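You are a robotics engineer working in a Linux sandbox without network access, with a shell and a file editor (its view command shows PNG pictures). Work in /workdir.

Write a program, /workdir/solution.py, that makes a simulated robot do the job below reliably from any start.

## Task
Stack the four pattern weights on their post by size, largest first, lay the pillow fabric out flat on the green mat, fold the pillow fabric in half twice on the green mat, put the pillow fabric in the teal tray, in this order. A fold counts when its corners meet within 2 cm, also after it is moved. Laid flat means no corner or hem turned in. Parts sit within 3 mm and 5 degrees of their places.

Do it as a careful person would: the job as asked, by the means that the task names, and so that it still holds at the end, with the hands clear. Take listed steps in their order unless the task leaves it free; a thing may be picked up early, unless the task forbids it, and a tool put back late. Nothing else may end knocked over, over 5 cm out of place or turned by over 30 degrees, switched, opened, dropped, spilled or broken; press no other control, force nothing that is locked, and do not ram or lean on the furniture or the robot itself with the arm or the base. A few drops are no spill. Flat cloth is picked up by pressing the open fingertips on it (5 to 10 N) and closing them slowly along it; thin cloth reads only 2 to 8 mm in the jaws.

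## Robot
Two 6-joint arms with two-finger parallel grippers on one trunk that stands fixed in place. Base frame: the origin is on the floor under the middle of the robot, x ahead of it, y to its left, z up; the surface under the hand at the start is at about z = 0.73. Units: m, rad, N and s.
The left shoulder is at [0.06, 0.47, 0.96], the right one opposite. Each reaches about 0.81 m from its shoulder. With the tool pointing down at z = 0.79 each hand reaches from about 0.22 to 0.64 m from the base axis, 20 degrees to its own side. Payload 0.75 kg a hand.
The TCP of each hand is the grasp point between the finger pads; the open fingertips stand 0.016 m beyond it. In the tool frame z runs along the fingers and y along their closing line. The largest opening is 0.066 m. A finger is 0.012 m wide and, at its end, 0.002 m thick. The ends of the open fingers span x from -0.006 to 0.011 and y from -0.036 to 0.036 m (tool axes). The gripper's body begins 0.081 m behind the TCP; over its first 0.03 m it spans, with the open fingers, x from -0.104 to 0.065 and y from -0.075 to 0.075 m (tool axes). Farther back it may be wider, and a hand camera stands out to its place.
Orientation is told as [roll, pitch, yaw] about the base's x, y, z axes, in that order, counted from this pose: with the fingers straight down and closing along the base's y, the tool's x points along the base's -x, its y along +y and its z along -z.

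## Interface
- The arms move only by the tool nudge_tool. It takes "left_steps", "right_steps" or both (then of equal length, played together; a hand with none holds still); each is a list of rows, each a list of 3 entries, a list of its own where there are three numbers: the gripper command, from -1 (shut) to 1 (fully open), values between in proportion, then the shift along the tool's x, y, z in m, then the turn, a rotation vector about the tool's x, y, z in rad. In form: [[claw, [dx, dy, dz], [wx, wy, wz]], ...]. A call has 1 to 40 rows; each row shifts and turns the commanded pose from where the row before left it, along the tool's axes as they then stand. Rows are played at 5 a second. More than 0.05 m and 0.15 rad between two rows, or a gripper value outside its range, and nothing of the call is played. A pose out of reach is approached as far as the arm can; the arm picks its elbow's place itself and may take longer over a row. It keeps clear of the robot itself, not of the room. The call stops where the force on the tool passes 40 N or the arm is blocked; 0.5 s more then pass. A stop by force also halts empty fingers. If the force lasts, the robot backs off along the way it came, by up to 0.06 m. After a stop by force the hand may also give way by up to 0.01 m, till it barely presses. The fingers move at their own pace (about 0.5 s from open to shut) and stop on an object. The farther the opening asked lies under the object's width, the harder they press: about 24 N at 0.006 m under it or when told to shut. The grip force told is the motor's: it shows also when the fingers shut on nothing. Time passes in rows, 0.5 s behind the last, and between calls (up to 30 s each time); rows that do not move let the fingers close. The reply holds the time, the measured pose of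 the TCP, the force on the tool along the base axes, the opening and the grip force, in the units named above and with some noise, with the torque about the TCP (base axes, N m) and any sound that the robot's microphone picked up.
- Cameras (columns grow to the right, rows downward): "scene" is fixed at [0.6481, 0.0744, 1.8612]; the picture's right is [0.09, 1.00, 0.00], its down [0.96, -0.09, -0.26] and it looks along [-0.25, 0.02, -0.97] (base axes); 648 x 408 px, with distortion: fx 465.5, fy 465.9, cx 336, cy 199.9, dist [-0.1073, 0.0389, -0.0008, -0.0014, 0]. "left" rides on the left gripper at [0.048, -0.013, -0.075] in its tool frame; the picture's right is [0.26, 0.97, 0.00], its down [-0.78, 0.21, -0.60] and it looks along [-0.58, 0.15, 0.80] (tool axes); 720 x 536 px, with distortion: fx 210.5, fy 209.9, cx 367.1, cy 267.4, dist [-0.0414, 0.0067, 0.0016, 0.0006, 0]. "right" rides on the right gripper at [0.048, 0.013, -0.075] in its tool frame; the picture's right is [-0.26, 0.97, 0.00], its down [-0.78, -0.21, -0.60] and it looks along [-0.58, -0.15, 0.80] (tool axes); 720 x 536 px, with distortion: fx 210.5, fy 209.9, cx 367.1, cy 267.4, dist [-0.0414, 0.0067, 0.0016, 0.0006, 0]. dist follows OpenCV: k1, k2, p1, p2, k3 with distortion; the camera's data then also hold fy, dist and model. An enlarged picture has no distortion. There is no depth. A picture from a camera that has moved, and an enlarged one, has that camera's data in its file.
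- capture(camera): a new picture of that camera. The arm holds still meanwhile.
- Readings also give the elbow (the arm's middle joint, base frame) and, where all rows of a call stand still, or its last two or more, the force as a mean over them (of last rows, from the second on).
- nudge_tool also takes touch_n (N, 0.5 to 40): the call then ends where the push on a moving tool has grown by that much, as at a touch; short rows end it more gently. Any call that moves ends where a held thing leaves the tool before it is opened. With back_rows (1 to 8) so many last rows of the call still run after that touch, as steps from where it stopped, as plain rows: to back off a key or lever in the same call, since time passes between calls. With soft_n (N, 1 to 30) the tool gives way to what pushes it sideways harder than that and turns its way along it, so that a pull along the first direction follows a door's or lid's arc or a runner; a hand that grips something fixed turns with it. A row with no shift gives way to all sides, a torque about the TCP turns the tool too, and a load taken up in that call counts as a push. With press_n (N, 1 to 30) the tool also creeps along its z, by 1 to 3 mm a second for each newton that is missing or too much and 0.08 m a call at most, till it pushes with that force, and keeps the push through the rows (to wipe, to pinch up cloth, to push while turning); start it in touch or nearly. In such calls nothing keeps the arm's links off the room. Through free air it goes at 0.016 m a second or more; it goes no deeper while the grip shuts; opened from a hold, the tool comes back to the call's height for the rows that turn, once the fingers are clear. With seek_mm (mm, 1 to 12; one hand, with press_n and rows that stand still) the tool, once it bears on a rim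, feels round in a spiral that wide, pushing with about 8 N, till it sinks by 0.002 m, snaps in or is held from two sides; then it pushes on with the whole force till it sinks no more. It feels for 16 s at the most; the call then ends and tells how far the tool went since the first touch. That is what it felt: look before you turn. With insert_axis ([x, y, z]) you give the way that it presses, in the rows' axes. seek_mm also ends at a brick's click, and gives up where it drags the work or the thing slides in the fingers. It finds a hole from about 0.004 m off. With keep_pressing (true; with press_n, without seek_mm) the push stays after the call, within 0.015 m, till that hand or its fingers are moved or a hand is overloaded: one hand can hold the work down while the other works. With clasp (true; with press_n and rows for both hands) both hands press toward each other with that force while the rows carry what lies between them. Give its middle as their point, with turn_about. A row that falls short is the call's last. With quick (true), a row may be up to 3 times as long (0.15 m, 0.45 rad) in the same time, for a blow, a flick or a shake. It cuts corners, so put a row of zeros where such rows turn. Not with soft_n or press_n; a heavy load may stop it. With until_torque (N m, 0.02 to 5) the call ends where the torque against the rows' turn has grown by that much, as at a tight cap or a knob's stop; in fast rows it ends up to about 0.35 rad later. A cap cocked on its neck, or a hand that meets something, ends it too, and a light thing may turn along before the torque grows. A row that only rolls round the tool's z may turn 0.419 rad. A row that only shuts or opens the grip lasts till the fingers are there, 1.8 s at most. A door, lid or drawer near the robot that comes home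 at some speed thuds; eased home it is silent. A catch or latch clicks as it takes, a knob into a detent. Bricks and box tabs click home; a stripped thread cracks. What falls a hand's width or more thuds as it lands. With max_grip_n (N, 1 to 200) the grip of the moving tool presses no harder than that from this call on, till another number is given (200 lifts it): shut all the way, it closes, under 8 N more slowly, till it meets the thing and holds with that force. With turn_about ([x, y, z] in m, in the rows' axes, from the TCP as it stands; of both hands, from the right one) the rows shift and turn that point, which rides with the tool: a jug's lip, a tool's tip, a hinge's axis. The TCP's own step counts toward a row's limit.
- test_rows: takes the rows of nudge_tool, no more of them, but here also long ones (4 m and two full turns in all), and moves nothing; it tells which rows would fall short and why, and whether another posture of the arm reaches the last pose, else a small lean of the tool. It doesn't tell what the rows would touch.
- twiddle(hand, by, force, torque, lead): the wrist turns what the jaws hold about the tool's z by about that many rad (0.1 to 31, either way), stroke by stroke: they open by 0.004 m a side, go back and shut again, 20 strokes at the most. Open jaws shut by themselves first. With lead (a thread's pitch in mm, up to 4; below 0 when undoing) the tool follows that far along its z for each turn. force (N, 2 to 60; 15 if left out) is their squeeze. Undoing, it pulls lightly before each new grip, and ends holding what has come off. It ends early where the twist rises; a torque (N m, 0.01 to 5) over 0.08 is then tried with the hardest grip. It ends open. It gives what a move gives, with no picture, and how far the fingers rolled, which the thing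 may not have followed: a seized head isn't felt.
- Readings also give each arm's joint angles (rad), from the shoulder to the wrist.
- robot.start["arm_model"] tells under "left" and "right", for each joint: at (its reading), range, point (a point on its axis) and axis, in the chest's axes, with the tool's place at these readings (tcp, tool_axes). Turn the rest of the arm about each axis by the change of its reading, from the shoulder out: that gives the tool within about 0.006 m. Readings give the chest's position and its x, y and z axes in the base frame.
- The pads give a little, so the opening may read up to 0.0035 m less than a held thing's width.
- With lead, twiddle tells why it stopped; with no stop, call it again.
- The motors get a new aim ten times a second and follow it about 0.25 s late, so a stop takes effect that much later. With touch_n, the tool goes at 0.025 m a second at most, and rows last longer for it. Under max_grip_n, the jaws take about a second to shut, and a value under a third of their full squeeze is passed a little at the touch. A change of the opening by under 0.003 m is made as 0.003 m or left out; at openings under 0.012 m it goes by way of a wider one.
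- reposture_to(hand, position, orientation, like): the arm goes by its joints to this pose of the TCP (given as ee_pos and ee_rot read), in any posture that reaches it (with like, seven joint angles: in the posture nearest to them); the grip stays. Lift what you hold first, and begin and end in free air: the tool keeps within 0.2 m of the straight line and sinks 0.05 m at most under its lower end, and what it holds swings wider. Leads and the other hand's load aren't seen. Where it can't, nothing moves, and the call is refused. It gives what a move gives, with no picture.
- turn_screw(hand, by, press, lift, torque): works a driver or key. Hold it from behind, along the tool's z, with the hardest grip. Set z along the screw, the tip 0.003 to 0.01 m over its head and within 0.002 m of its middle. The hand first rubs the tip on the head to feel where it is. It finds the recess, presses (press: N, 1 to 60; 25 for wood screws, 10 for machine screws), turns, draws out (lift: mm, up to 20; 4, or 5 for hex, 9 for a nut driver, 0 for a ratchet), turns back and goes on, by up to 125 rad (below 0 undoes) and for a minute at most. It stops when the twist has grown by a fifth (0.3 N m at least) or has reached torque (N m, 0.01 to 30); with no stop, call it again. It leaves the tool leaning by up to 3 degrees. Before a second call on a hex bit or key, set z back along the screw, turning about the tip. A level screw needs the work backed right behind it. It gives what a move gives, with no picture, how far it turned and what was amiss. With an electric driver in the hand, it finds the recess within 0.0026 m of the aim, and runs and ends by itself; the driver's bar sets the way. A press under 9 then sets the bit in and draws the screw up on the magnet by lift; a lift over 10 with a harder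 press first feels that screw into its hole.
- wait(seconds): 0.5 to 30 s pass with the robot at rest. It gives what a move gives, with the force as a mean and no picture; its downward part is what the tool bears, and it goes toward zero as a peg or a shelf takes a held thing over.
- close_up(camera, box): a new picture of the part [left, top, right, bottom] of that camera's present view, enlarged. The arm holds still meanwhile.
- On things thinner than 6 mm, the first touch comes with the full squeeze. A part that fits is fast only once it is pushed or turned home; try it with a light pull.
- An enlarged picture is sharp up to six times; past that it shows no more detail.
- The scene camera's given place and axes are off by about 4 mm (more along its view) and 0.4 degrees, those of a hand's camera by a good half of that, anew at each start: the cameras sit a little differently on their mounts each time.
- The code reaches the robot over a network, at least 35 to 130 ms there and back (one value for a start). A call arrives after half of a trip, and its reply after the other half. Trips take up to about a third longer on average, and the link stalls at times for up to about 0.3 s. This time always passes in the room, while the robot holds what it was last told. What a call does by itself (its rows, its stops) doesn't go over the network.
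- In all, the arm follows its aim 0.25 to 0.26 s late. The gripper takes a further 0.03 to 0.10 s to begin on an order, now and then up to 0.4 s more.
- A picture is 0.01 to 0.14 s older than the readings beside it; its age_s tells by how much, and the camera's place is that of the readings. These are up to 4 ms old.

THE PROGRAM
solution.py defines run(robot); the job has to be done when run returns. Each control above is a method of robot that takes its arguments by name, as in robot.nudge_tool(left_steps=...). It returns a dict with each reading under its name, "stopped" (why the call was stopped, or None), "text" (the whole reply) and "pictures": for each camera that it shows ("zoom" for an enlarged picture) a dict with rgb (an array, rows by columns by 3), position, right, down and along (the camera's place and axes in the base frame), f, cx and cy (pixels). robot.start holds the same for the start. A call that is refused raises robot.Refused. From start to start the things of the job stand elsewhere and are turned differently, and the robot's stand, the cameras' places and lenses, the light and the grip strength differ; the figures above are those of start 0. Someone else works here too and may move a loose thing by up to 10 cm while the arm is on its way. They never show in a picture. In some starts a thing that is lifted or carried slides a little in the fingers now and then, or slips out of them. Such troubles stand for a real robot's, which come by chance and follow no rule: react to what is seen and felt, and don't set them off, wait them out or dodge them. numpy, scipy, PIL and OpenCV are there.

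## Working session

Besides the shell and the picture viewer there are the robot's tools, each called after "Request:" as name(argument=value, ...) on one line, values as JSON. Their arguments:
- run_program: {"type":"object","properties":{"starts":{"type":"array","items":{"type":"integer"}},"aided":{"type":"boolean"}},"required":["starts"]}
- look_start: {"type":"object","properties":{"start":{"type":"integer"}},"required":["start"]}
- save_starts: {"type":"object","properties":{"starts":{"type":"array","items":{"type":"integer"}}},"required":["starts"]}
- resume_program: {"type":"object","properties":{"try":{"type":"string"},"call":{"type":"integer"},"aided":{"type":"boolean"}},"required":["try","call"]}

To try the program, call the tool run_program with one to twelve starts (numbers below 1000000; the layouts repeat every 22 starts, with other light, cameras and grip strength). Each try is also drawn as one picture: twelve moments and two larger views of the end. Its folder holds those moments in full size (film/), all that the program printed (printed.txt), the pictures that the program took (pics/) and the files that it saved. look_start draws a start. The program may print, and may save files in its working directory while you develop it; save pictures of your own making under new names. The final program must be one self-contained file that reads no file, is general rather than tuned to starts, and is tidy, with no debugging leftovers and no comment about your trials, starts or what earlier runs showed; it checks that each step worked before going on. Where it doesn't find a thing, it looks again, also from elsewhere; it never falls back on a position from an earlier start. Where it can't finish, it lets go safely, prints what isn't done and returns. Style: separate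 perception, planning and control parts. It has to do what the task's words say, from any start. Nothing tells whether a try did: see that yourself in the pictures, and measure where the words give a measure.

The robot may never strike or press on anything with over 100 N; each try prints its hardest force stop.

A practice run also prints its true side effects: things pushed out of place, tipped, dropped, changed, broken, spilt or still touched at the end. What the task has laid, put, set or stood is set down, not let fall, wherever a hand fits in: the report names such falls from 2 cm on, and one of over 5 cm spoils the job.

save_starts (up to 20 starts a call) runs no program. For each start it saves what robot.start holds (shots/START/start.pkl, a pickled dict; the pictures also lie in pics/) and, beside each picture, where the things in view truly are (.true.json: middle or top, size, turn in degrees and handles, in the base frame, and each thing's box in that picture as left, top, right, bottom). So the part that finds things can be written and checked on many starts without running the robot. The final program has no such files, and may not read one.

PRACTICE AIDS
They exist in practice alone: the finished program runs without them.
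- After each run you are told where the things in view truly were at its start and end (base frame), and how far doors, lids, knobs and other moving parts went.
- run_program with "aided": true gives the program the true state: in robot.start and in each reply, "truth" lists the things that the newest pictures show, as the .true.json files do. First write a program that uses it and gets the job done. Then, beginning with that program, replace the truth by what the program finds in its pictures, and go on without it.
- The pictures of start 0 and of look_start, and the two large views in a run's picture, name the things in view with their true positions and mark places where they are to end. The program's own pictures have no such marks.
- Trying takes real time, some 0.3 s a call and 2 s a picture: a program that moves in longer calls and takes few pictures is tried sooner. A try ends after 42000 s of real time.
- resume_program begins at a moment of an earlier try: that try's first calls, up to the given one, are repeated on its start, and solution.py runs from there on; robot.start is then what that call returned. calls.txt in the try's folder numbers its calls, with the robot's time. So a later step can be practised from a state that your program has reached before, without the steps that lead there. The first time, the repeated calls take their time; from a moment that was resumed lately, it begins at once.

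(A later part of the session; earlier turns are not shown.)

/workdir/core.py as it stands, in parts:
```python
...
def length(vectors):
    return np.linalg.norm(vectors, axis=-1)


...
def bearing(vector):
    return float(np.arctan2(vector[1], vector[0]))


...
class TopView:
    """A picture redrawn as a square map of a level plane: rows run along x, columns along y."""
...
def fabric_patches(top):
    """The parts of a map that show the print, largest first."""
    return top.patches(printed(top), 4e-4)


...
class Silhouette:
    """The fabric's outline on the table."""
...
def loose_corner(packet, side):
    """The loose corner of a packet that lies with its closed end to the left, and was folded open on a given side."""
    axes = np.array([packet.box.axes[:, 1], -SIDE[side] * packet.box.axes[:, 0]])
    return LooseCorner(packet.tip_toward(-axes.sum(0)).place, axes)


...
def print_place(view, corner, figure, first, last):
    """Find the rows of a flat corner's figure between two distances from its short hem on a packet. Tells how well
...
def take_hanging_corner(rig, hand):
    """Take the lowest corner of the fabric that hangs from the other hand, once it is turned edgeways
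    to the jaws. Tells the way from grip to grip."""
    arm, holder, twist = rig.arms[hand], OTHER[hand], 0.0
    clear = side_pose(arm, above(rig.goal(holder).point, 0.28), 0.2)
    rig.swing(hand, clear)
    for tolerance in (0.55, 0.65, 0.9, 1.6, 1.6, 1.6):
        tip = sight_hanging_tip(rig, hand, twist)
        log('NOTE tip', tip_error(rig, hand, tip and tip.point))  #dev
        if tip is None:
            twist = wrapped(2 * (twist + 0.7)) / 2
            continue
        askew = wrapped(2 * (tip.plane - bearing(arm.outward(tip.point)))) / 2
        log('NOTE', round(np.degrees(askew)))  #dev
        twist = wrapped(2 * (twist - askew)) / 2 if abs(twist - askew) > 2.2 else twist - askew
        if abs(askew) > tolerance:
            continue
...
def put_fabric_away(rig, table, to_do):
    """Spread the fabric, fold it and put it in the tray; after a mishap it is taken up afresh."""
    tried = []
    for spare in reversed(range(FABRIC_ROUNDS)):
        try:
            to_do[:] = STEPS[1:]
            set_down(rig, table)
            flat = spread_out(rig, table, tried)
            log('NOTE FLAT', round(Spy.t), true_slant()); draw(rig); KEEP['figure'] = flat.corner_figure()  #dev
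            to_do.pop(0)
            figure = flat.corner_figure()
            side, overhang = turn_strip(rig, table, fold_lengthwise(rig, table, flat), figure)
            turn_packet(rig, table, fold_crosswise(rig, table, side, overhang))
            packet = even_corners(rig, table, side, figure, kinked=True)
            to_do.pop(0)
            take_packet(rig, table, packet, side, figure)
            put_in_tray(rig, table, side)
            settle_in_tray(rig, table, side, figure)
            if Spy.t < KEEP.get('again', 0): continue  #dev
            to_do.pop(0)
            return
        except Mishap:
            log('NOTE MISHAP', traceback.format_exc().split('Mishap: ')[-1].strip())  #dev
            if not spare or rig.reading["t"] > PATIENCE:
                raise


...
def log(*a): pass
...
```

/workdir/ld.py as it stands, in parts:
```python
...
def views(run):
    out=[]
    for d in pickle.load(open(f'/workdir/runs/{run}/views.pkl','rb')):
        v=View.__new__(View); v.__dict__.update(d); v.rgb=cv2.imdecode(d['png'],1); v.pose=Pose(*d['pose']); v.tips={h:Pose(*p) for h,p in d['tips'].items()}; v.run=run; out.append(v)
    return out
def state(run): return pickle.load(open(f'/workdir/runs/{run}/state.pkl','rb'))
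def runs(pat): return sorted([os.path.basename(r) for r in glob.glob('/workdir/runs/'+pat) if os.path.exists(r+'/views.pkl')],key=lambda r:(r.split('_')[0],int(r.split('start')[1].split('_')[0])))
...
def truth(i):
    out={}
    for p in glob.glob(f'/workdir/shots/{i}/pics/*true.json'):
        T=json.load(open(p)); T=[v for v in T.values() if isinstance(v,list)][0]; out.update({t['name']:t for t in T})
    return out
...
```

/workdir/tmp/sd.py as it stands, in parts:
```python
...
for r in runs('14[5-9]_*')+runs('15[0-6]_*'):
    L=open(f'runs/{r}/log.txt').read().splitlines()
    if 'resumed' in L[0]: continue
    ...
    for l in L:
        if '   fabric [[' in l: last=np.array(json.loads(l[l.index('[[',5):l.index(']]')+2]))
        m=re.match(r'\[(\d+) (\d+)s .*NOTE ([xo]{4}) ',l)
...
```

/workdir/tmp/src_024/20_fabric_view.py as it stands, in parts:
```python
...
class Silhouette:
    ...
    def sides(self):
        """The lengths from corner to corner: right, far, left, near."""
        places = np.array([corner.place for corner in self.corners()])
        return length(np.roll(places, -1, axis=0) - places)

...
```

Request:
resume_program(try="155_start186", call=170, aided=true)

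```text
start 186: the program ran to its end; ended at 238 s after 18 calls; force stops 0; side effects: none; picture: runs/161_start186/film.png
truly, at the start (base frame, m): weight post middle [0.583, -0.274, 0.772], turned 79.0 degrees; large pattern weight middle [0.467, -0.388, 0.744], turned -84.0 degrees; medium pattern weight middle [0.367, -0.329, 0.744], turned -84.0 degrees; small pattern weight middle [0.375, -0.407, 0.744], turned -84.0 degrees; tiny pattern weight middle [0.477, -0.314, 0.744], turned 145.0 degrees; pillow fabric middle [0.664, 0.413, 0.753], its own corners [[0.736, 0.513, 0.745], [0.564, 0.493, 0.739], [0.577, 0.319, 0.739], [0.778, 0.345, 0.747]], 27% lying open; green mat top [0.525, 0.025, 0.73], turned 90.0 degrees; fabric tray top [0.407, 0.382, 0.734], turned -88.0 degrees; teal tray middle [0.407, 0.382, 0.75], turned -88.0 degrees; pattern weight tray middle [0.417, -0.363, 0.736], turned -84.0 degrees; remnant basket middle [0.665, 0.41, 0.76], turned -84.0 degrees
truly, at the end (base frame, m): weight post middle [0.583, -0.274, 0.772], turned 79.0 degrees; large pattern weight middle [0.467, -0.388, 0.744], turned -84.0 degrees; medium pattern weight middle [0.367, -0.329, 0.744], turned -84.0 degrees; tiny pattern weight middle [0.477, -0.314, 0.744], turned 145.0 degrees; pillow fabric middle [0.532, 0.026, 0.731], its own corners [[0.401, -0.218, 0.731], [0.349, 0.212, 0.731], [0.653, 0.264, 0.731], [0.701, -0.168, 0.742]], 100% lying open; green mat top [0.525, 0.025, 0.73], turned 90.0 degrees; fabric tray top [0.407, 0.382, 0.734], turned -88.0 degrees; pattern weight tray middle [0.417, -0.363, 0.736], turned -84.0 degrees; teal tray middle [0.407, 0.382, 0.75], turned -88.0 degrees
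over 2.11 tip [1,1,12] hand [11,3,121] open 0.0282 F 1.4
down tip [2,-5,12] hand [11,-3,6] open 0.0279 F 6.4
10,13 tip [13,1,15] hand [14,-5,6] open 0.0031 F 5.5
-4,28 tip [6,-4,10] hand [12,-4,6] open 0.0313 F 6.7
up tip [-5,-7,12] hand [14,-1,65] open 0.0316 F -2.9
```

```bash
cd /workdir && cat > tmp/rl.py <<'E'
import sys,re; sys.path.insert(0,'/workdir')
from ld import *
from collections import Counter
C=Counter(); T=Counter()
for r in sum((runs(p+'_*') for p in sys.argv[1:]),[]):
    L=open(f'runs/{r}/log.txt').read().splitlines(); last=None; act=None; out=[]; flats=0
    for l in L:
        if '   fabric [[' in l: Z=np.array(json.loads(l[l.index('[[',5):l.index(']]')+2]))
        m=re.search(r'NOTE ([xo]{4}) (-?\d+) (-?\d+)',l)
        if 'GAPS' in l: G=np.array(json.loads(l[l.index('GAPS')+5:]))-[435,310,435,310,534,534]
        if m:
            mid=Z.mean(0); order=np.argsort([(bearing(c-mid)+np.pi)%(2*np.pi) for c in Z]); z=1000*(Z[order,2]-.73)
            s=''.join(('o' if z[i]<7 else 'O') if f=='o' else ('x' if z[i]<7 else 'X') for i,f in enumerate(m[1]))
            if last and act and act[0]=='rub': C['rub',last[act[1]],'odd' if order[act[1]]%2 else 'even',s[act[1]]]+=1
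            if last and act and act[0]=='relay':
                for i in range(4): C['relay','held' if (i in (1,2))==(act[1]>0) else 'free',last[i],s[i]]+=1
            last=s; act=None; out.append(f'{s}{G[:4].min()}')
        m=re.search(r'NOTE (rub|relay|stretch) (-?\d)( False)?',l)
        if m: act=(m[1],int(m[2])) if not m[3] else None; out.append(m[1][:2]+m[2])
        if 'NOTE tip' in l and last: last=None; out.append('U')
        if 'NOTE FLAT' in l: last=None; out.append('FLAT')
    if os.environ.get('V'): print(r[:3],r.split('start')[1],' '.join(out))
for k,v in sorted(C.items()): print(*k,v)
E
V=1 python3 tmp/rl.py 154 156 | cut -c1-900
```

```text
154 91 xooo-19 ru0 oooo-19 st1 oooo-1 FLAT
154 92 oooo-33 st1 oooo-7 FLAT Xooo-67 re1 oooo-9 st1 oooo-3 FLAT xooo-17 ru0 xooo-32 re1 Xooo-14 ru0 Oooo-16 st0 Oooo-9 FLAT
154 93 ooOo-10 st0 ooOo-7 FLAT xxoo-68 re-1 xxxx-61 re-1 xOoo-26 ru0 xOox-33 re1 oOoo-24 st1 oOox-31 ru3 oOox-30 re1 oOox-18 ru3 oOox-27 re1 oOox-17 ru3 oOox-32 U xXXo-44 re-1 xxXo-95 re-1 xXXo-57 re-1 XXXo-71 re1 xoXo-70 re1 xoXo-51 ru0 ooXo-23 ru2 ooOo-25 st1 oOOo-12 st0 oOOo-14 st1 oOOo-13 st0 oOOo-15 FLAT
154 94 Xoox-26 ru0 oooo-20 st1 oooo-9 FLAT
154 95 Xooo-22 ru0 oooo-24 st1 oooo-11 st0 oooo-10 st1 oooo-6 FLAT
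154 96 ooOo-39 st1 ooox-21 ru3 ooox-19 re1 oooo-6 st1 oooo-3 FLAT OoOX-138 re1 OoXo-31 ru2 OoXo-31 re-1 OoOO-27 st0 OoOo-26 st1 OoOo-14 st1 OoOo-12 FLAT ooXO-26 ru2 ooXo-28
154 98 oooo-12 st1 oooo1 FLAT xooo-44 re1 oooo-10 st1 oooo-6 FLAT ooOo-34 st0 ooXo-18 ru2 ooOo-29 st1 ooOo-23 re-1 ooOo-17 st0 ooOo-12 st0 ooOo-10 FLAT OoOo-27 st0 OoOo-25 st0 OoOo-20 st1 OOOo-17
154 99 oooo-31 st0 oooo-4 st1 oooo-2 FLAT oOOX-71 re1 oXOx-39 re-1 oOOx-17 ru3 oOOx-34 re1 U xoXo-23
154 166 oooX-33 ru3 oooO-38 st0 oooO-19 st1 oooO-28 st0 oooO-20 re-1 oooO-18 st1 oooO-32 st0 oooO-17 st1 oooO-19 re1 oooO-16 st1 oooO-27 st0 oooO-20 st1 oooO-19 re-1 oooO-21 st1 oooO-32 st0 oooO-19 st1 oooO-20 re1 ooxO-60 re-1 oooO-19 st1 oooO-27 st0 oooO-21 st1 oooO-25 U oooX-41 re1 ooxo-37 ru2 ooxo-43 re-1 ooxo-37 ru2 oooo-42 st1 oooo-32 st0 oooo-37 st1 oooo-30 re1 ooxo-57 re-1 ooxo-36 ru2 oooo-44 re-1 oooo-36 st0 oooo-38 st1 oooo-27 st1 ooxo-30 ru2 ooxo-38 re-1 ooxo-30 ru2 oooo-34 st0 oooo-34 st1 ooxo-28 U
154 168 oooo-14 st1 oooo-5 FLAT oooo-48 re-1 oooO-44 re1 oooo-18 st0 oooo-9 FLAT
154 171 XxxX-54 re-1 XxxX-59 re1 oxoX-35 ru1 oOoX-42 ru3 oOoX-33 re1 oOoX-24 ru3 oOoX-34 re1 xXxX-70 re-1 oOoO-27 st1 oOoO-21 st0 oOoO-12 st0 oOoO-16 st1 oOoO-11 FLAT
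154 174 Oooo-13 st1 Oooo-5 FLAT Xooo-20 ru0 oooo-11 st1 oooo-7 FLAT ooOX-84 re1 ooOx-39 ru3 ooOx-43 re1 ooOx-65 re-1 xoOx-77 re1 xoOx-47 ru0 ooOx-47 ru3 ooOx-45 re1 xoOx-55 ru0 ooOx-59 ru3 ooOx-65 U XXoo-30 ru0 OXoo-20 ru1 OOoo-26 st1 OOoo-18 st0 oOoo-13 st1 oOoo-15
156 200 Xxoo-24 ru0 xxoo-39 ru1 oooo-14 st1 oooo-12 st0 oooo-6 re-1 oooo-12 st1 oooo-5 FLAT
156 201 Xxoo-24 ru0 xxoo-24 ru1 oooo-14 st1 oxoo-18 re-1 oooo-10 st1 oooo-9 FLAT
156 202 oxoo-28 ru1 oxoo-24 re-1 xxoo-75 re1 U ooxx-110 re1 oxxx-79
156 203 Xooo-26 ru0 oooo-20 st1 oooo-2 FLAT
156 204 ooox-35 ru3 ooox-37 re1 ooox-26 ru3 ooox-36 re1 oooo-8 st1 oooo-7 FLAT
156 205 Xxoo-35 ru0 xxoo-41 ru1 oxoo-33 re-1 xxoo-31 ru0 xxoo-30 ru1 oooo-20 st1 oooo-11 FLAT
156 206 
156 207 Xooo-23 ru0 oooo-16 st1 oooo-4 FLAT
156 208 xxoo-32 ru0 oxoo-29 ru1 oxoo-21 re-1 XooX-44 re1 OooO-26 st1 OooO-16 st0 OooO-8 FLAT
156 209 oooo-21 st1 oooo-12 st0 oooo-10 st1 oooo-8 re-1 oooo-13 st1 oooo-5 FLAT oooO-29 st0 oooo-3 FLAT
156 210 oooo-7 st1 oooo0 re-1 oooo-3 FLAT
156 211 xooo-26 ru0 oooo-18 st1 oooo-6 FLAT
relay free O O 6
relay free O o 1
relay free X O 5
relay free X X 7
relay free X o 4
relay free X x 4
relay free o o 46
relay free o x 3
relay free x O 1
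relay free x X 2
relay free x o 10
relay free x x 17
relay held O O 13
relay held O X 3
relay held X O 1
relay held X X 4
relay held X o 1
relay held o O 2
relay held o X 2
relay held o o 59
relay held o x 9
relay held x X 1
relay held x o 3
relay held x x 8
rub X even O 1
rub X even o 5
rub X even x 3
rub X odd O 5
rub X odd X 3
rub x even o 3
rub x even x 5
rub x odd O 1
rub x odd o 9
rub x odd x 13
```

```bash
cd /workdir && for d in runs/15[2456]_*; do grep -E "NOTE (gap|MISHAP|DONE|FLAT)" $d/log.txt | python3 -c "
import sys,re
L=[re.sub(r'^\[(\d+) .*NOTE ',r'\1 ',l.strip()) for l in sys.stdin]; G=[]
for l in L+['0 END']:
    if ' gap ' in l: G.append(l)
    elif G: print('$d'[5:].replace('_start',' '),G[0],'=>',len(G),G[-1].split(' gap ')[1],l.split(' ',1)[1][:10]); G=[]
"; done
```

```text
152 69 429 gap 24 [19,2,15] true 16 [[15,1,7],[9,3,1],[1,-2,2],[6,7,13]] => 9 21 [16,-1,19] true 14 [[14,-1,8],[4,6,5],[0,1,6],[6,1,11]] MISHAP the
152 75 282 gap 24 [19,-5,15] true 20 [[17,-7,12],[13,-6,1],[4,-10,1],[-1,-1,4]] => 5 9 [3,6,10] true 10 [[1,6,11],[8,4,5],[0,-1,6],[5,6,7]] DONE 479
152 78 326 gap 11 [4,2,11] true 14 [[6,3,10],[13,4,1],[1,-1,1],[12,0,10]] => 10 27 [14,-23,9] true 30 [[14,-22,9],[1,6,6],[1,1,7],[17,-18,5]] MISHAP the
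152 79 282 gap 26 [22,-8,13] true 28 [[22,-8,17],[12,2,1],[0,0,1],[-1,-1,4]] => 4 13 [6,-8,13] true 18 [[4,-11,12],[10,4,5],[0,-1,6],[6,-7,9]] DONE 470
152 80 466 gap 27 [23,-6,14] true 24 [[-1,1,1],[6,-8,1],[20,-6,12],[19,-7,1]] => 5 20 [15,-12,7] true 23 [[-1,1,1],[6,-8,1],[14,-10,6],[21,-6,0]] MISHAP the
154 171 1214 gap 33 [29,-9,13] true 52 [[0,-1,1],[17,-1,2],[32,-8,10],[42,30,0]] => 5 26 [20,-15,-8] true 58 [[0,-2,1],[20,0,2],[18,-8,1],[47,30,0]] MISHAP the
154 174 273 gap 25 [19,-8,10] true 27 [[22,-9,16],[12,2,1],[3,-2,1],[0,-1,3]] => 8 34 [28,-17,8] true 34 [[29,-16,12],[3,5,5],[1,0,6],[28,-14,5]] MISHAP the
154 174 570 gap 41 [37,-9,17] true 41 [[1,-1,6],[15,-7,11],[40,-9,18],[28,22,1]] => 5 21 [9,-10,17] true 39 [[0,-1,1],[4,-7,7],[12,-11,16],[29,20,1]] MISHAP the
154 91 291 gap 28 [26,-5,11] true 30 [[27,-6,13],[15,-1,1],[6,-5,2],[0,-1,2]] => 4 7 [3,0,11] true 6 [[3,-1,8],[4,3,5],[1,-1,5],[0,-1,6]] DONE 462
154 92 284 gap 36 [32,-10,13] true 34 [[31,-8,12],[13,1,1],[0,-1,1],[16,-3,12]] => 7 26 [16,-21,3] true 26 [[16,-18,7],[6,5,5],[0,-1,5],[15,-18,5]] MISHAP the
154 92 581 gap 27 [21,6,17] true 31 [[0,-2,1],[13,3,8],[21,7,16],[27,14,1]] => 5 19 [10,4,16] true 33 [[0,-2,1],[12,3,5],[10,4,9],[28,15,1]] MISHAP the
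154 92 965 gap 20 [16,-8,8] true 23 [[0,0,1],[7,4,2],[19,-5,14],[9,-2,1]] => 6 14 [5,-8,16] true 15 [[-1,-2,6],[4,0,7],[7,-6,18],[3,-2,5]] DONE 1496
154 93 430 gap 28 [22,-3,18] true 23 [[-1,0,1],[1,5,2],[19,-3,13],[12,1,1]] => 5 22 [14,-1,19] true 20 [[-1,0,1],[0,5,2],[12,0,16],[14,1,1]] MISHAP the
154 94 304 gap 24 [19,-3,15] true 22 [[18,-7,13],[16,-5,2],[5,-9,3],[-1,-3,3]] => 7 14 [8,-8,12] true 13 [[7,-10,11],[10,1,5],[1,-3,7],[8,-6,6]] DONE 548
154 95 313 gap 12 [4,-2,12] true 170 [[160,56,12],[9,8,1],[0,-1,1],[4,-2,7]] => 4 16 [9,-11,9] true 18 [[11,-10,8],[6,6,5],[1,1,5],[7,-6,6]] DONE 536
154 96 369 gap 36 [32,-11,11] true 41 [[33,-11,11],[5,17,2],[1,-2,5],[16,-6,10]] => 14 37 [31,-18,13] true 53 [[33,-16,12],[-1,26,8],[2,2,9],[26,-13,9]] MISHAP the
154 96 1024 gap 28 [23,-12,11] true 29 [[26,-8,13],[8,-2,1],[1,-2,1],[11,-5,3]] => 5 25 [11,0,23] true 12 [[9,0,8],[8,2,0],[-1,0,2],[4,1,3]] MISHAP the
154 99 306 gap 20 [15,-10,9] true 20 [[16,-12,6],[10,5,1],[0,-1,1],[4,-6,2]] => 6 36 [26,-23,16] true 40 [[25,-22,9],[-3,7,7],[-6,1,9],[26,-21,6]] MISHAP the
155 180 272 gap 17 [11,-11,6] true 19 [[3,-9,1],[0,0,1],[11,-7,5],[14,-12,1]] => 1 17 [11,-11,6] true 19 [[3,-9,1],[0,0,1],[11,-7,5],[14,-12,1]] MISHAP the
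155 181 324 gap 14 [7,11,6] true 23 [[11,9,16],[11,4,1],[0,-2,1],[2,19,11]] => 3 14 [-1,12,5] true 25 [[10,12,19],[10,3,1],[0,-2,1],[6,19,10]] END
155 188 235 gap 20 [11,10,14] true 21 [[11,8,15],[12,-1,1],[0,-2,1],[1,10,2]] => 3 17 [1,9,14] true 16 [[1,9,9],[11,0,1],[-1,-2,1],[-1,8,2]] END
155 189 190 gap 26 [21,8,15] true 25 [[21,10,10],[9,1,1],[1,-4,2],[10,6,4]] => 4 11 [5,8,3] true 15 [[7,9,3],[9,0,1],[1,-3,2],[14,4,3]] END
155 190 223 gap 29 [17,14,19] true 24 [[17,12,14],[8,3,2],[1,-2,3],[9,16,6]] => 4 21 [4,19,7] true 19 [[5,16,4],[9,3,1],[1,-2,4],[5,14,2]] MISHAP the
156 201 255 gap 15 [13,1,8] true 161 [[156,37,11],[7,4,1],[0,-2,1],[18,1,16]] => 5 24 [10,5,22] true 153 [[146,37,12],[6,6,1],[-1,-2,1],[9,6,3]] MISHAP the
156 203 188 gap 23 [19,1,14] true 23 [[19,-2,13],[11,3,1],[0,-2,1],[3,6,4]] => 9 11 [8,-2,12] true 13 [[8,-3,13],[13,1,5],[0,-2,5],[9,0,7]] DONE 462
156 204 349 gap 18 [10,-6,15] true 15 [[8,-8,12],[11,1,1],[7,-9,1],[0,-2,2]] => 4 10 [3,-2,15] true 16 [[1,-4,10],[10,9,5],[6,1,6],[0,-1,5]] DONE 577
156 205 257 gap 10 [8,-5,6] true 23 [[9,-5,14],[9,14,1],[3,4,1],[4,1,16]] => 6 33 [22,-24,14] true 48 [[23,-17,28],[8,23,5],[3,14,5],[4,5,18]] MISHAP the
156 207 194 gap 29 [25,-6,14] true 26 [[23,-7,10],[9,2,1],[-1,-2,1],[8,-4,6]] => 13 17 [9,-8,17] true 13 [[6,-10,12],[4,1,5],[1,-2,6],[7,-5,6]] DONE 555
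156 208 346 gap 29 [26,-5,13] true 30 [[29,-3,13],[9,5,1],[1,-1,2],[19,-1,11]] => 5 23 [18,-12,3] true 31 [[21,-9,2],[9,5,1],[0,-1,2],[29,-10,6]] MISHAP the
156 210 244 gap 21 [20,-2,9] true 20 [[20,-2,9],[20,2,1],[13,-10,1],[0,0,5]] => 4 21 [2,-2,8] true 24 [[0,-1,1],[24,2,1],[18,-10,1],[5,-5,1]] MISHAP the
156 211 199 gap 25 [20,0,16] true 24 [[19,0,14],[12,-2,1],[-1,-2,1],[6,4,4]] => 10 14 [14,-1,6] true 13 [[13,-3,7],[2,2,5],[0,-1,6],[13,-1,6]] DONE 511
```

```bash
cd /workdir && cat > tmp/gp.py <<'E'
import sys,re; sys.path.insert(0,'/workdir')
from ld import *
rows=[]
for r in sum((runs(p+'_*') for p in sys.argv[1:]),[]):
    L=open(f'runs/{r}/log.txt').read().splitlines()
    for i,l in enumerate(L):
        m=re.search(r'NOTE gap (\d+) (\S+) true (\d+) (\S+)',l)
        if not m: continue
        g,q,t,C=int(m[1]),np.array(json.loads(m[2])),int(m[3]),np.array(json.loads(m[4])); tray=C[:,2].min()>=4
        if tray: rows.append((g,round(max(g,length(q-[7,4,5]))),t,r[:3]+' '+r.split('start')[1],q.tolist(),C.tolist()))
for x in sorted(rows):
    if x[0]<26: print(*x)
E
python3 tmp/gp.py 149 150 151 152 154 155 156
```

```text
6 9 23 149 38 [0, 2, 11] [[0, -1, 9], [-6, 15, 5], [-11, 12, 6], [-15, 15, 11]]
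7 8 6 154 91 [3, 0, 11] [[3, -1, 8], [4, 3, 5], [1, -1, 5], [0, -1, 6]]
8 8 14 149 37 [8, 1, 8] [[10, 1, 10], [5, 13, 5], [0, 9, 6], [1, 8, 7]]
9 9 10 152 75 [3, 6, 10] [[1, 6, 11], [8, 4, 5], [0, -1, 6], [5, 6, 7]]
10 12 16 156 204 [3, -2, 15] [[1, -4, 10], [10, 9, 5], [6, 1, 6], [0, -1, 5]]
11 11 13 156 203 [8, -2, 12] [[8, -3, 13], [13, 1, 5], [0, -2, 5], [9, 0, 7]]
11 11 28 149 35 [11, 1, 4] [[21, 1, 23], [9, 3, 5], [-1, 0, 5], [5, 3, 8]]
12 13 18 149 44 [0, 1, 16] [[1, -1, 17], [0, 12, 5], [-11, 6, 5], [-6, 10, 15]]
13 14 18 152 79 [6, -8, 13] [[4, -11, 12], [10, 4, 5], [0, -1, 6], [6, -7, 9]]
14 14 13 154 94 [8, -8, 12] [[7, -10, 11], [10, 1, 5], [1, -3, 7], [8, -6, 6]]
14 14 13 156 211 [14, -1, 6] [[13, -3, 7], [2, 2, 5], [0, -1, 6], [13, -1, 6]]
14 16 15 154 92 [5, -8, 16] [[-1, -2, 6], [4, 0, 7], [7, -6, 18], [3, -2, 5]]
15 15 15 156 203 [9, 0, 17] [[9, -2, 17], [12, 1, 5], [0, -2, 5], [7, 1, 8]]
15 15 17 150 49 [10, -7, 9] [[13, -7, 16], [5, 4, 5], [1, -1, 5], [10, 1, 15]]
15 15 17 154 95 [12, -9, 9] [[10, -8, 12], [6, 6, 5], [1, 1, 5], [8, -6, 6]]
15 15 22 149 42 [13, -3, 10] [[13, -3, 10], [10, 3, 5], [1, 0, 6], [-5, 8, 8]]
16 16 11 152 75 [6, 6, 18] [[4, 5, 14], [8, 3, 5], [0, -1, 6], [4, 6, 7]]
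16 16 18 154 95 [9, -11, 9] [[11, -10, 8], [6, 6, 5], [1, 1, 5], [7, -6, 6]]
17 17 12 156 207 [10, -7, 16] [[9, -7, 11], [5, 3, 5], [1, -1, 6], [7, -4, 7]]
17 17 13 156 207 [9, -8, 17] [[6, -10, 12], [4, 1, 5], [1, -2, 6], [7, -5, 6]]
17 17 15 150 47 [11, -8, 15] [[12, -6, 14], [7, 6, 7], [1, 1, 9], [12, -4, 10]]
17 17 15 156 207 [9, -6, 18] [[8, -7, 15], [4, 3, 5], [0, -1, 6], [6, -4, 6]]
17 17 16 154 94 [10, -8, 17] [[9, -8, 18], [9, 1, 5], [0, -2, 7], [9, -5, 6]]
18 18 17 150 56 [12, -6, 17] [[10, -8, 13], [4, 6, 5], [0, -1, 7], [8, -6, 7]]
19 19 14 152 69 [15, -3, 16] [[15, -3, 8], [4, 4, 5], [1, -2, 6], [7, 0, 10]]
19 19 15 152 69 [14, -1, 18] [[15, -2, 10], [4, 6, 5], [1, 0, 6], [8, 2, 13]]
21 21 14 152 69 [16, -1, 19] [[14, -1, 8], [4, 6, 5], [0, 1, 6], [6, 1, 11]]
23 23 21 150 45 [12, -12, 21] [[8, -10, 21], [2, 2, 5], [0, -1, 5], [10, -2, 8]]
25 25 24 150 54 [22, 2, 18] [[20, -1, 15], [0, 4, 5], [-2, -4, 5], [14, 1, 8]]
```

```bash
cd /workdir && for d in runs/15[46]_*; do echo -n "${d:5} "; grep -E "NOTE ruck" $d/log.txt | sed -E 's/.*ruck \[([0-9.]+),.*/\1/' | tr '\n' ' '; echo; done; grep -n "NOTE in \|ruck" runs/156_start201/log.txt runs/156_start205/log.txt | cut -c1-120; R=0.16 python3 tmp/hv.py 156 4 201:254-255,298-300 205:330-336 203:294-296
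```

```text
154_start166 
154_start168 0.38 0.49 
154_start171 0.87 0.85 0.86 0.86 0.88 
154_start174 0.83 0.84 0.83 0.82 0.83 0.8 0.82 0.82 0.77 0.81 0.83 0.83 0.88 
154_start91 0.84 0.86 0.86 0.86 
154_start92 0.85 0.86 0.78 0.8 0.81 0.82 0.82 0.89 0.88 0.86 0.86 0.87 0.8 0.76 0.76 0.75 0.81 0.85 
154_start93 0.84 0.78 0.78 0.79 0.79 
154_start94 0.86 0.84 0.83 0.84 0.84 0.85 0.84 
154_start95 0.74 0.73 0.82 0.82 
154_start96 0.85 0.85 0.85 0.86 0.86 0.84 0.85 0.85 0.84 0.83 0.84 0.83 0.82 0.82 0.8 0.82 0.84 0.84 0.81 
154_start98 0.31 
154_start99 0.76 0.78 0.76 0.79 0.79 0.81 
156_start200 0.3 
156_start201 0.71 0.71 0.68 0.67 0.68 
156_start202 
156_start203 0.82 0.9 0.88 0.87 0.88 0.88 0.88 0.9 0.89 
156_start204 0.81 0.84 0.83 0.85 
156_start205 0.8 0.8 0.77 0.69 0.67 0.68 
156_start206 
156_start207 0.84 0.89 0.89 0.85 0.89 0.9 0.9 0.9 0.9 0.9 0.9 0.88 0.88 
156_start208 0.85 0.87 0.87 0.86 0.79 
156_start209 0.84 0.78 
156_start210 0.84 0.88 0.87 0.86 
156_start211 0.83 0.84 0.83 0.83 0.84 0.84 0.84 0.84 0.84 0.83 
runs/156_start201/log.txt:242:[255 363s 793r] NOTE ruck [0.71, 4.0, 6.0, -0.15]
runs/156_start201/log.txt:255:[270 385s 818r] NOTE ruck [0.71, -1.0, 8.0, -0.15]
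runs/156_start201/log.txt:268:[285 405s 841r] NOTE ruck [0.68, 0.0, 4.0, -0.1]
runs/156_start201/log.txt:281:[300 427s 873r] NOTE ruck [0.67, -1.0, 3.0, -0.1]
runs/156_start201/log.txt:294:[315 447s 897r] NOTE ruck [0.68, -2.0, 5.0, -0.15]
runs/156_start205/log.txt:247:[257 379s 831r] NOTE ruck [0.8, 0.0, 2.0, 0.05]
runs/156_start205/log.txt:261:[273 401s 858r] NOTE ruck [0.8, 0.0, 3.0, 0.05]
runs/156_start205/log.txt:273:[287 422s 896r] NOTE ruck [0.77, -2.0, 2.0, 0.05]
runs/156_start205/log.txt:290:[302 449s 973r] NOTE in 1
runs/156_start205/log.txt:291:[306 455s 976r] NOTE ruck [0.69, 16.0, -17.0, 0.1]
runs/156_start205/log.txt:306:[317 466s 987r] NOTE in 1
runs/156_start205/log.txt:307:[321 472s 990r] NOTE ruck [0.67, 17.0, -20.0, 0.1]
runs/156_start205/log.txt:322:[332 483s 1002r] NOTE in 1
runs/156_start205/log.txt:323:[336 489s 1005r] NOTE ruck [0.68, 16.0, -18.0, 0.1]
```

View /workdir/tmp/a.png

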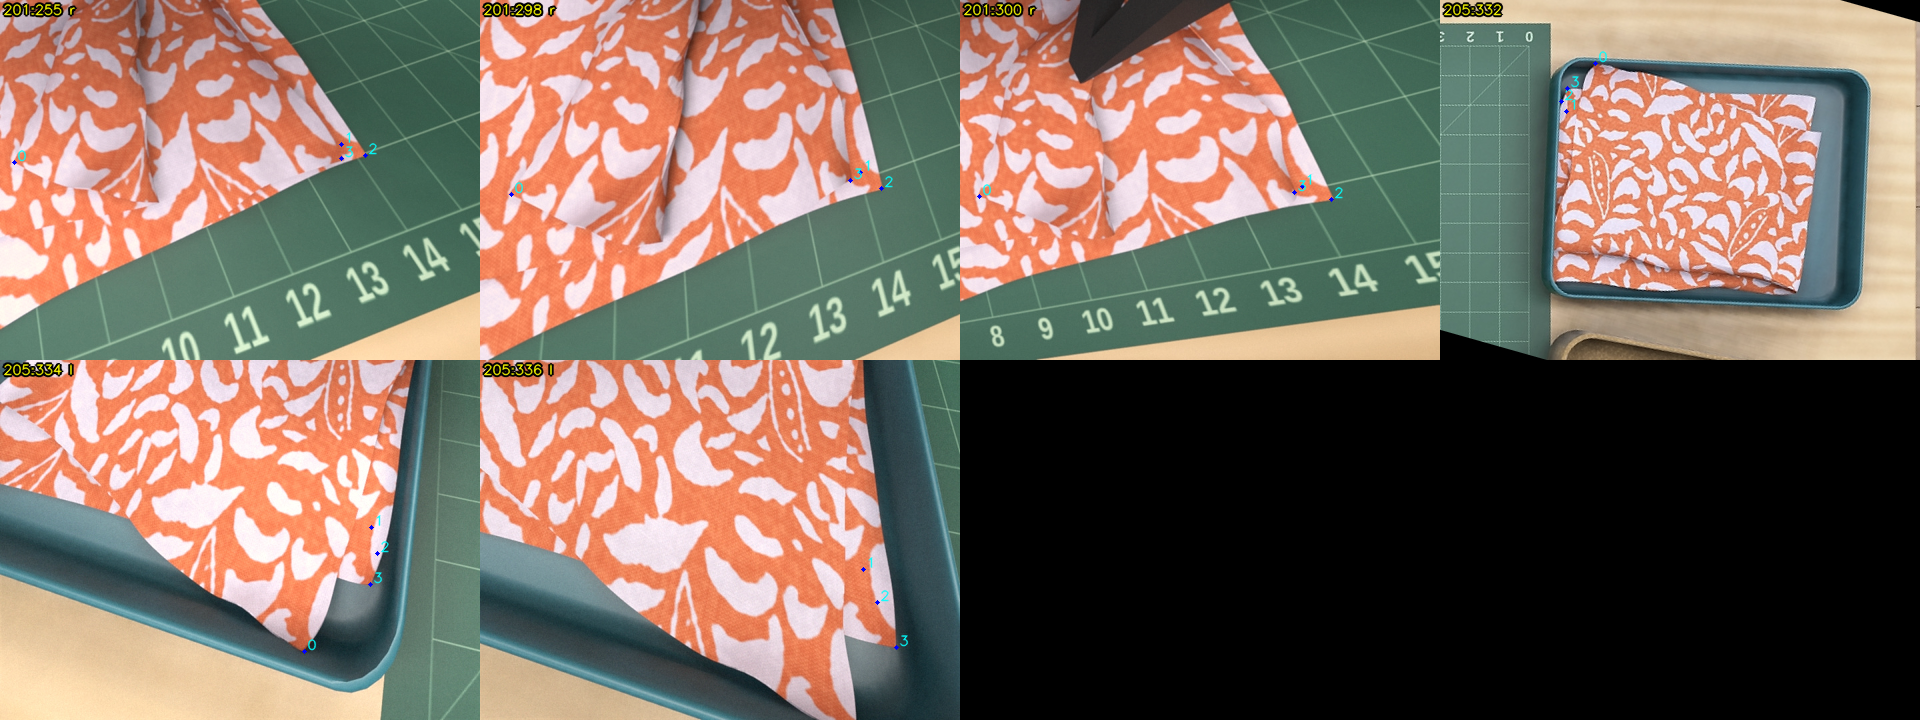

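```bash
cd /workdir && cat > tmp/bd.py <<'E'
import sys,re; sys.path.insert(0,'/workdir')
from ld import *
from multiprocessing import Pool
def job(r):
    L=open(f'runs/{r}/log.txt').read().splitlines(); num=lambda l:int(l[1:].split()[0]); K=state(r)['keep']; out=[]
    if 'figure' not in K: return r,out
    f=max(i for i,l in enumerate(L) if 'NOTE FLAT' in l); L=L[f:]; V=views(r); sides=[x for x in L if re.search(r'NOTE (left|right) 0-',x)]
    if not sides: return r,out
    side=sides[0].split('NOTE ')[1].split()[0]
    for n in [num(l) for l in L if 'NOTE ruck' in l][:6]:
        h=[v for v in V if v.n<=n and v.hand][-2:]; sv=[v for v in V if v.n<=n and not v.hand][-1]; e=np.array(sv.truth['pillow fabric']['centre'])+K['off']
        top=TopView(sv,e,0.2,0.001,0.003); seen=Silhouette(top,fabric_patches(top)[0]); c=loose_corner(seen,side)
        out.append('/'.join('%.2f'%print_place(h[0],c,K['figure'],*b)[0] for b in ((45,85),(85,125))))
    return r,out
with Pool(2) as p:
    for r,o in p.map(job,runs('154_*')+runs('156_*')): print(r,*o)
E
python3 tmp/bd.py
```

```text
154_start91 0.93/0.84 0.94/0.80 0.95/0.80 0.95/0.80
154_start92 0.92/0.69 0.93/0.61 0.93/0.61 0.92/0.61 0.94/0.70 0.95/0.74
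154_start93
154_start94 0.96/0.81 0.93/0.77 0.93/0.79 0.94/0.78 0.94/0.78 0.95/0.78
154_start95 0.94/0.51 0.93/0.48 0.93/0.73 0.93/0.74
154_start96 0.92/0.68 0.95/0.69 0.94/0.72 0.94/0.71 0.93/0.70
154_start98 0.46/0.48
154_start99 0.88/0.82 0.88/0.76 0.86/0.75 0.88/0.76 0.89/0.75 0.92/0.76
154_start166
154_start168 0.47/0.74
154_start171 0.96/0.81 0.92/0.78 0.93/0.79 0.94/0.80 0.93/0.88
154_start174 0.85/0.81 0.91/0.74 0.92/0.76 0.92/0.76 0.94/0.85
156_start200 0.51/0.49
156_start201 0.93/0.44 0.93/0.42 0.92/0.41 0.93/0.41 0.93/0.42
156_start202
156_start203 0.91/0.87 0.96/0.87 0.96/0.86 0.95/0.85 0.96/0.86 0.96/0.85
156_start204 0.94/0.79 0.94/0.80 0.93/0.79 0.95/0.76
156_start205 0.93/0.63 0.94/0.64 0.93/0.61 0.89/0.53 0.89/0.54 0.89/0.54
156_start206
156_start207 0.96/0.76 0.95/0.84 0.96/0.84 0.96/0.79 0.96/0.84 0.95/0.85
156_start208 0.94/0.82 0.93/0.82 0.94/0.83 0.94/0.82 0.90/0.79
156_start209 0.89/0.73
156_start210 0.96/0.85 0.95/0.87 0.92/0.87 0.93/0.83
156_start211 0.94/0.76 0.93/0.77 0.93/0.77 0.93/0.77 0.93/0.77 0.93/0.77
```

```bash
cd /workdir && sed -n '/^class Table/,$p' src/15_things.py; grep -n "force on the tool" runs/15[0-6]_*/log.txt | sed -E 's/.*runs\///' | cut -c1-170; sed -n '286,312p' runs/156_start205/log.txt | cut -c1-190
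```

```text
class Table:
    """Where things were last seen."""

    def __init__(self, mat):
        self.mat = mat
        self.post = None
        self.weights = {}
        self.vessels = {}

    @property
    def obstacles(self):
        post = [Obstacle(Rectangle(self.post, np.full(2, width), 0.0), height)
                for width, height in ((0.95 * POST_BASE_DIAMETER, POST_BASE_HEIGHT), (0.05, POST_HEIGHT))]
        return list(self.vessels.values()) + post

    def vessel_at(self, place):
        return next((name for name, vessel in self.vessels.items() if vessel.outline.depth(place) > 0), None)

    def floor_at(self, place):
        name = self.vessel_at(place)
        return VESSELS[name].floor if name else 0.0

    def see_post(self, view):
        near, spread = (self.mat.middle, 0.55) if self.post is None else (self.post, 0.2)
        seen = find_post(view, near, spread, 0.002)
        self.post = self.post if seen is None else seen

    def see_vessel(self, view, name, near, spread=0.12):
        kind = VESSELS[name]
        rim, score = find_rim(view, near, spread, kind.rim_size, kind.height)
        log(name, rim.middle, round(score, 2), off_truth(name, rim.middle))  #dev
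        if score > (0.45 if name in self.vessels else 0.33):
            self.vessels[name] = Obstacle(rim.grown(kind.wall / 2), kind.height)

    def see_weight(self, view, diameter, near, spread, step=0.0007):
        """Look for a loose weight: in its tray, on the table, or else fallen onto another one."""
        for beneath in (0.0, WEIGHT_THICKNESS):
            middle, score = find_weight(view, diameter, near, spread, self.floor_at(near) + beneath, step)
            foot = self.floor_at(middle) + beneath
            middle, score = find_weight(view, diameter, middle, 0.015, foot, step)
            log('weight', diameter, middle, beneath, round(score, 2), off_truth(diameter, middle))  #dev
            if score > 0.66:
                self.weights[diameter] = above(middle, foot)
                return True
        return False


150_start54/log.txt:208:[201 299s 1045r]    >> nudge_tool ['stopped in row 4 (left hand): the force on the tool passed its limit at 47 N (the readings are from after the 
150_start54/log.txt:209:[201 299s 1045r] STOP stopped in row 4 (left hand): the force on the tool passed its limit at 47 N (the readings are from after the stop); the com
151_start58/log.txt:255:[289 426s 1449r]    >> nudge_tool ['stopped in row 5 (right hand): the force on the tool passed its limit at 40 N (the readings are from after the
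151_start58/log.txt:256:[289 426s 1449r] STOP stopped in row 5 (right hand): the force on the tool passed its limit at 40 N (the readings are from after the stop); the co
151_start60/log.txt:149:[153 222s 725r]    >> nudge_tool ['stopped in row 5 (left hand): the force on the tool passed its limit at 52 N (the readings are from after the s
151_start60/log.txt:150:[153 222s 725r] STOP stopped in row 5 (left hand): the force on the tool passed its limit at 52 N (the readings are from after the stop); the comm
151_start60/log.txt:157:[165 234s 783r]    >> nudge_tool ['stopped in row 7 (left hand): the force on the tool passed its limit at 47 N (the readings are from after the s
151_start60/log.txt:158:[165 234s 783r] STOP stopped in row 7 (left hand): the force on the tool passed its limit at 47 N (the readings are from after the stop); the comm
151_start60/log.txt:164:[176 246s 837r]    >> nudge_tool ['stopped in row 8 (left hand): the force on the tool passed its limit at 49 N (the readings are from after the s
151_start60/log.txt:165:[176 246s 837r] STOP stopped in row 8 (left hand): the force on the tool passed its limit at 49 N (the readings are from after the stop); the comm
151_start60/log.txt:171:[187 258s 888r]    >> nudge_tool ['stopped in row 6 (left hand): the force on the tool passed its limit at 50 N (the readings are from after the s
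151_start60/log.txt:172:[187 258s 888r] STOP stopped in row 6 (left hand): the force on the tool passed its limit at 50 N (the readings are from after the stop); the comm
151_start60/log.txt:363:[561 807s 3311r]    >> nudge_tool ["stopped in row 8 (left hand): the force on the tool passed its limit at 45 N (the readings are from after the 
151_start60/log.txt:364:[561 807s 3311r] STOP stopped in row 8 (left hand): the force on the tool passed its limit at 45 N (the readings are from after the stop) (hand on
151_start61/log.txt:389:[476 745s 2783r]    >> nudge_tool ['stopped in row 4 (left hand): the force on the tool passed its limit at 40 N (the readings are from after the 
151_start61/log.txt:390:[476 745s 2783r] STOP stopped in row 4 (left hand): the force on the tool passed its limit at 40 N (the readings are from after the stop); the com
151_start62/log.txt:499:[650 981s 3538r]    >> nudge_tool ['stopped in row 4 (right hand): the force on the tool passed its limit at 40 N (the readings are from after the
151_start62/log.txt:500:[650 981s 3538r] STOP stopped in row 4 (right hand): the force on the tool passed its limit at 40 N (the readings are from after the stop) (hand o
151_start63/log.txt:139:[150 216s 739r]    >> nudge_tool ['stopped in row 7 (left hand): the force on the tool passed its limit at 47 N (the readings are from after the s
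151_start63/log.txt:140:[150 216s 739r] STOP stopped in row 7 (left hand): the force on the tool passed its limit at 47 N (the readings are from after the stop); the comm
152_start71/log.txt:296:[316 415s 954r]    >> nudge_tool ['stopped in row 3 (left hand): the force on the tool passed its limit at 48 N (the readings are from after the s
152_start71/log.txt:297:[316 415s 954r] STOP stopped in row 3 (left hand): the force on the tool passed its limit at 48 N (the readings are from after the stop); the comm
154_start98/log.txt:226:[257 330s 630r]    >> nudge_tool ['stopped in row 6 (right hand): the force on the tool passed its limit at 42 N (the readings are from after the 
154_start98/log.txt:227:[257 330s 630r] STOP stopped in row 6 (right hand): the force on the tool passed its limit at 42 N (the readings are from after the stop); the com
154_start98/log.txt:236:[270 344s 671r]    >> nudge_tool ['stopped in row 7 (right hand): the force on the tool passed its limit at 40 N (the readings are from after the 
154_start98/log.txt:237:[270 344s 671r] STOP stopped in row 7 (right hand): the force on the tool passed its limit at 40 N (the readings are from after the stop); the com
154_start98/log.txt:247:[283 357s 719r]    >> nudge_tool ['stopped in row 8 (right hand): the force on the tool passed its limit at 43 N (the readings are from after the 
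154_start98/log.txt:248:[283 357s 719r] STOP stopped in row 8 (right hand): the force on the tool passed its limit at 43 N (the readings are from after the stop); the com
154_start98/log.txt:253:[288 362s 739r]    >> nudge_tool ['stopped in row 1 (right hand): the force on the tool passed its limit at 50 N (the readings are from after the 
154_start98/log.txt:254:[288 362s 739r] STOP stopped in row 1 (right hand): the force on the tool passed its limit at 50 N (the readings are from after the stop); the com
154_start98/log.txt:258:[296 371s 768r]    >> nudge_tool ['stopped in row 7 (right hand): the force on the tool passed its limit at 41 N (the readings are from after the 
154_start98/log.txt:259:[296 371s 768r] STOP stopped in row 7 (right hand): the force on the tool passed its limit at 41 N (the readings are from after the stop); the com
154_start98/log.txt:649:[890 1235s 3047r]    >> nudge_tool ['stopped in row 6 (right hand): the force on the tool passed its limit at 42 N (the readings are from after th
154_start98/log.txt:650:[890 1235s 3047r] STOP stopped in row 6 (right hand): the force on the tool passed its limit at 42 N (the readings are from after the stop); the c
155_start186/log.txt:368:[436 561s 1284r]    >> nudge_tool ['stopped in row 4 (left hand): the force on the tool passed its limit at 46 N (the readings are from after the
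155_start186/log.txt:369:[436 561s 1284r] STOP stopped in row 4 (left hand): the force on the tool passed its limit at 46 N (the readings are from after the stop); the co
156_start204/log.txt:255:[298 430s 970r]    >> nudge_tool ['stopped in row 3 (left hand): the force on the tool passed its limit at 40 N (the readings are from after the 
156_start204/log.txt:256:[298 430s 970r] STOP stopped in row 3 (left hand): the force on the tool passed its limit at 40 N (the readings are from after the stop); the com
156_start205/log.txt:294:[308 458s 978r]    >> nudge_tool ['stopped in row 3 (left hand): the force on the tool passed its limit at 104 N (the readings are from after the
156_start205/log.txt:295:[308 458s 978r] STOP stopped in row 3 (left hand): the force on the tool passed its limit at 104 N (the readings are from after the stop); the co
156_start205/log.txt:296:[310 460s 981r]    >> nudge_tool ['stopped in row 3 (left hand): the force on the tool passed its limit at 49 N (the readings are from after the 
156_start205/log.txt:297:[310 460s 981r] STOP stopped in row 3 (left hand): the force on the tool passed its limit at 49 N (the readings are from after the stop); the com
156_start205/log.txt:310:[323 475s 993r]    >> nudge_tool ['stopped in row 3 (left hand): the force on the tool passed its limit at 80 N (the readings are from after the 
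156_start205/log.txt:311:[323 475s 993r] STOP stopped in row 3 (left hand): the force on the tool passed its limit at 80 N (the readings are from after the stop); the com
156_start205/log.txt:312:[325 477s 996r]    >> nudge_tool ['stopped in row 3 (left hand): the force on the tool passed its limit at 59 N (the readings are from after the 
156_start205/log.txt:313:[325 477s 996r] STOP stopped in row 3 (left hand): the force on the tool passed its limit at 59 N (the readings are from after the stop); the com
[302 449s 973r]    fabric [[0.291, 0.277, 0.759], [0.329, 0.256, 0.735], [0.319, 0.252, 0.735], [0.311, 0.255, 0.748]] open 0.29 top 0.759 {}
[302 449s 973r]    seen 0.0388 Rectangle(middle=array([0.394 , 0.3522]), size=array([0.1894, 0.2252]), yaw=np.float64(-0.11337889024599791))
[302 449s 973r] NOTE FOLD[49,[-22,17,29],[16,-4,5],[6,-8,5],[-2,-5,18]]
[302 449s 973r] NOTE size [34,8] 1.151
[302 449s 973r] NOTE in 1
[306 455s 976r] NOTE ruck [0.69, 16.0, -17.0, 0.1]
[306 455s 976r] NOTE fit 0.91 [11.5  0.1  0.2 -0.2]
[306 455s 976r] NOTE gap 36 [19,-28,15] true 50 [[22,-21,29],[5,19,5],[0,10,5],[2,2,18]]
[308 458s 978r]    >> nudge_tool ['stopped in row 3 (left hand): the force on the tool passed its limit at 104 N (the readings are from after the stop); the commanded pose is now the measure
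[308 458s 978r] STOP stopped in row 3 (left hand): the force on the tool passed its limit at 104 N (the readings are from after the stop); the commanded pose is now the measured one
[310 460s 981r]    >> nudge_tool ['stopped in row 3 (left hand): the force on the tool passed its limit at 49 N (the readings are from after the stop); the commanded pose is now the measured
[310 460s 981r] STOP stopped in row 3 (left hand): the force on the tool passed its limit at 49 N (the readings are from after the stop); the commanded pose is now the measured one
[315 466s 984r] post [ 0.5299 -0.4171] 0.81 ('off', [-1.1, 1.9], 0.772)
[315 466s 985r] teal tray [0.3996 0.3578] 0.87 ('off', [-0.4, -1.2], 0.75)
[315 466s 985r] basket [0.6519 0.3077] 0.68 ('off', [-1.1, -3.3], 0.76)
[315 466s 985r] weight tray [ 0.3601 -0.4191] 0.8 ('off', [-0.9, -1.1], 0.736)
[317 466s 987r]    fabric [[0.296, 0.273, 0.759], [0.334, 0.253, 0.735], [0.324, 0.249, 0.735], [0.315, 0.251, 0.748]] open 0.29 top 0.759 {}
[317 466s 987r]    seen 0.0388 Rectangle(middle=array([0.3986, 0.3494]), size=array([0.1891, 0.2252]), yaw=np.float64(-0.10752472953778573))
[317 466s 987r] NOTE FOLD[49,[-21,16,29],[17,-4,5],[7,-8,5],[-2,-6,18]]
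[317 466s 987r] NOTE size [34,8] 1.15
[317 466s 987r] NOTE in 1
[321 472s 990r] NOTE ruck [0.67, 17.0, -20.0, 0.1]
[321 472s 991r] NOTE fit 0.9 [ 9.7  0.2  0.2 -0.5]
[321 472s 991r] NOTE gap 36 [24,-26,8] true 49 [[25,-19,29],[9,21,5],[4,12,5],[5,2,18]]
[323 475s 993r]    >> nudge_tool ['stopped in row 3 (left hand): the force on the tool passed its limit at 80 N (the readings are from after the stop); the commanded pose is now the measured
[323 475s 993r] STOP stopped in row 3 (left hand): the force on the tool passed its limit at 80 N (the readings are from after the stop); the commanded pose is now the measured one
[325 477s 996r]    >> nudge_tool ['stopped in row 3 (left hand): the force on the tool passed its limit at 59 N (the readings are from after the stop); the commanded pose is now the measured
```

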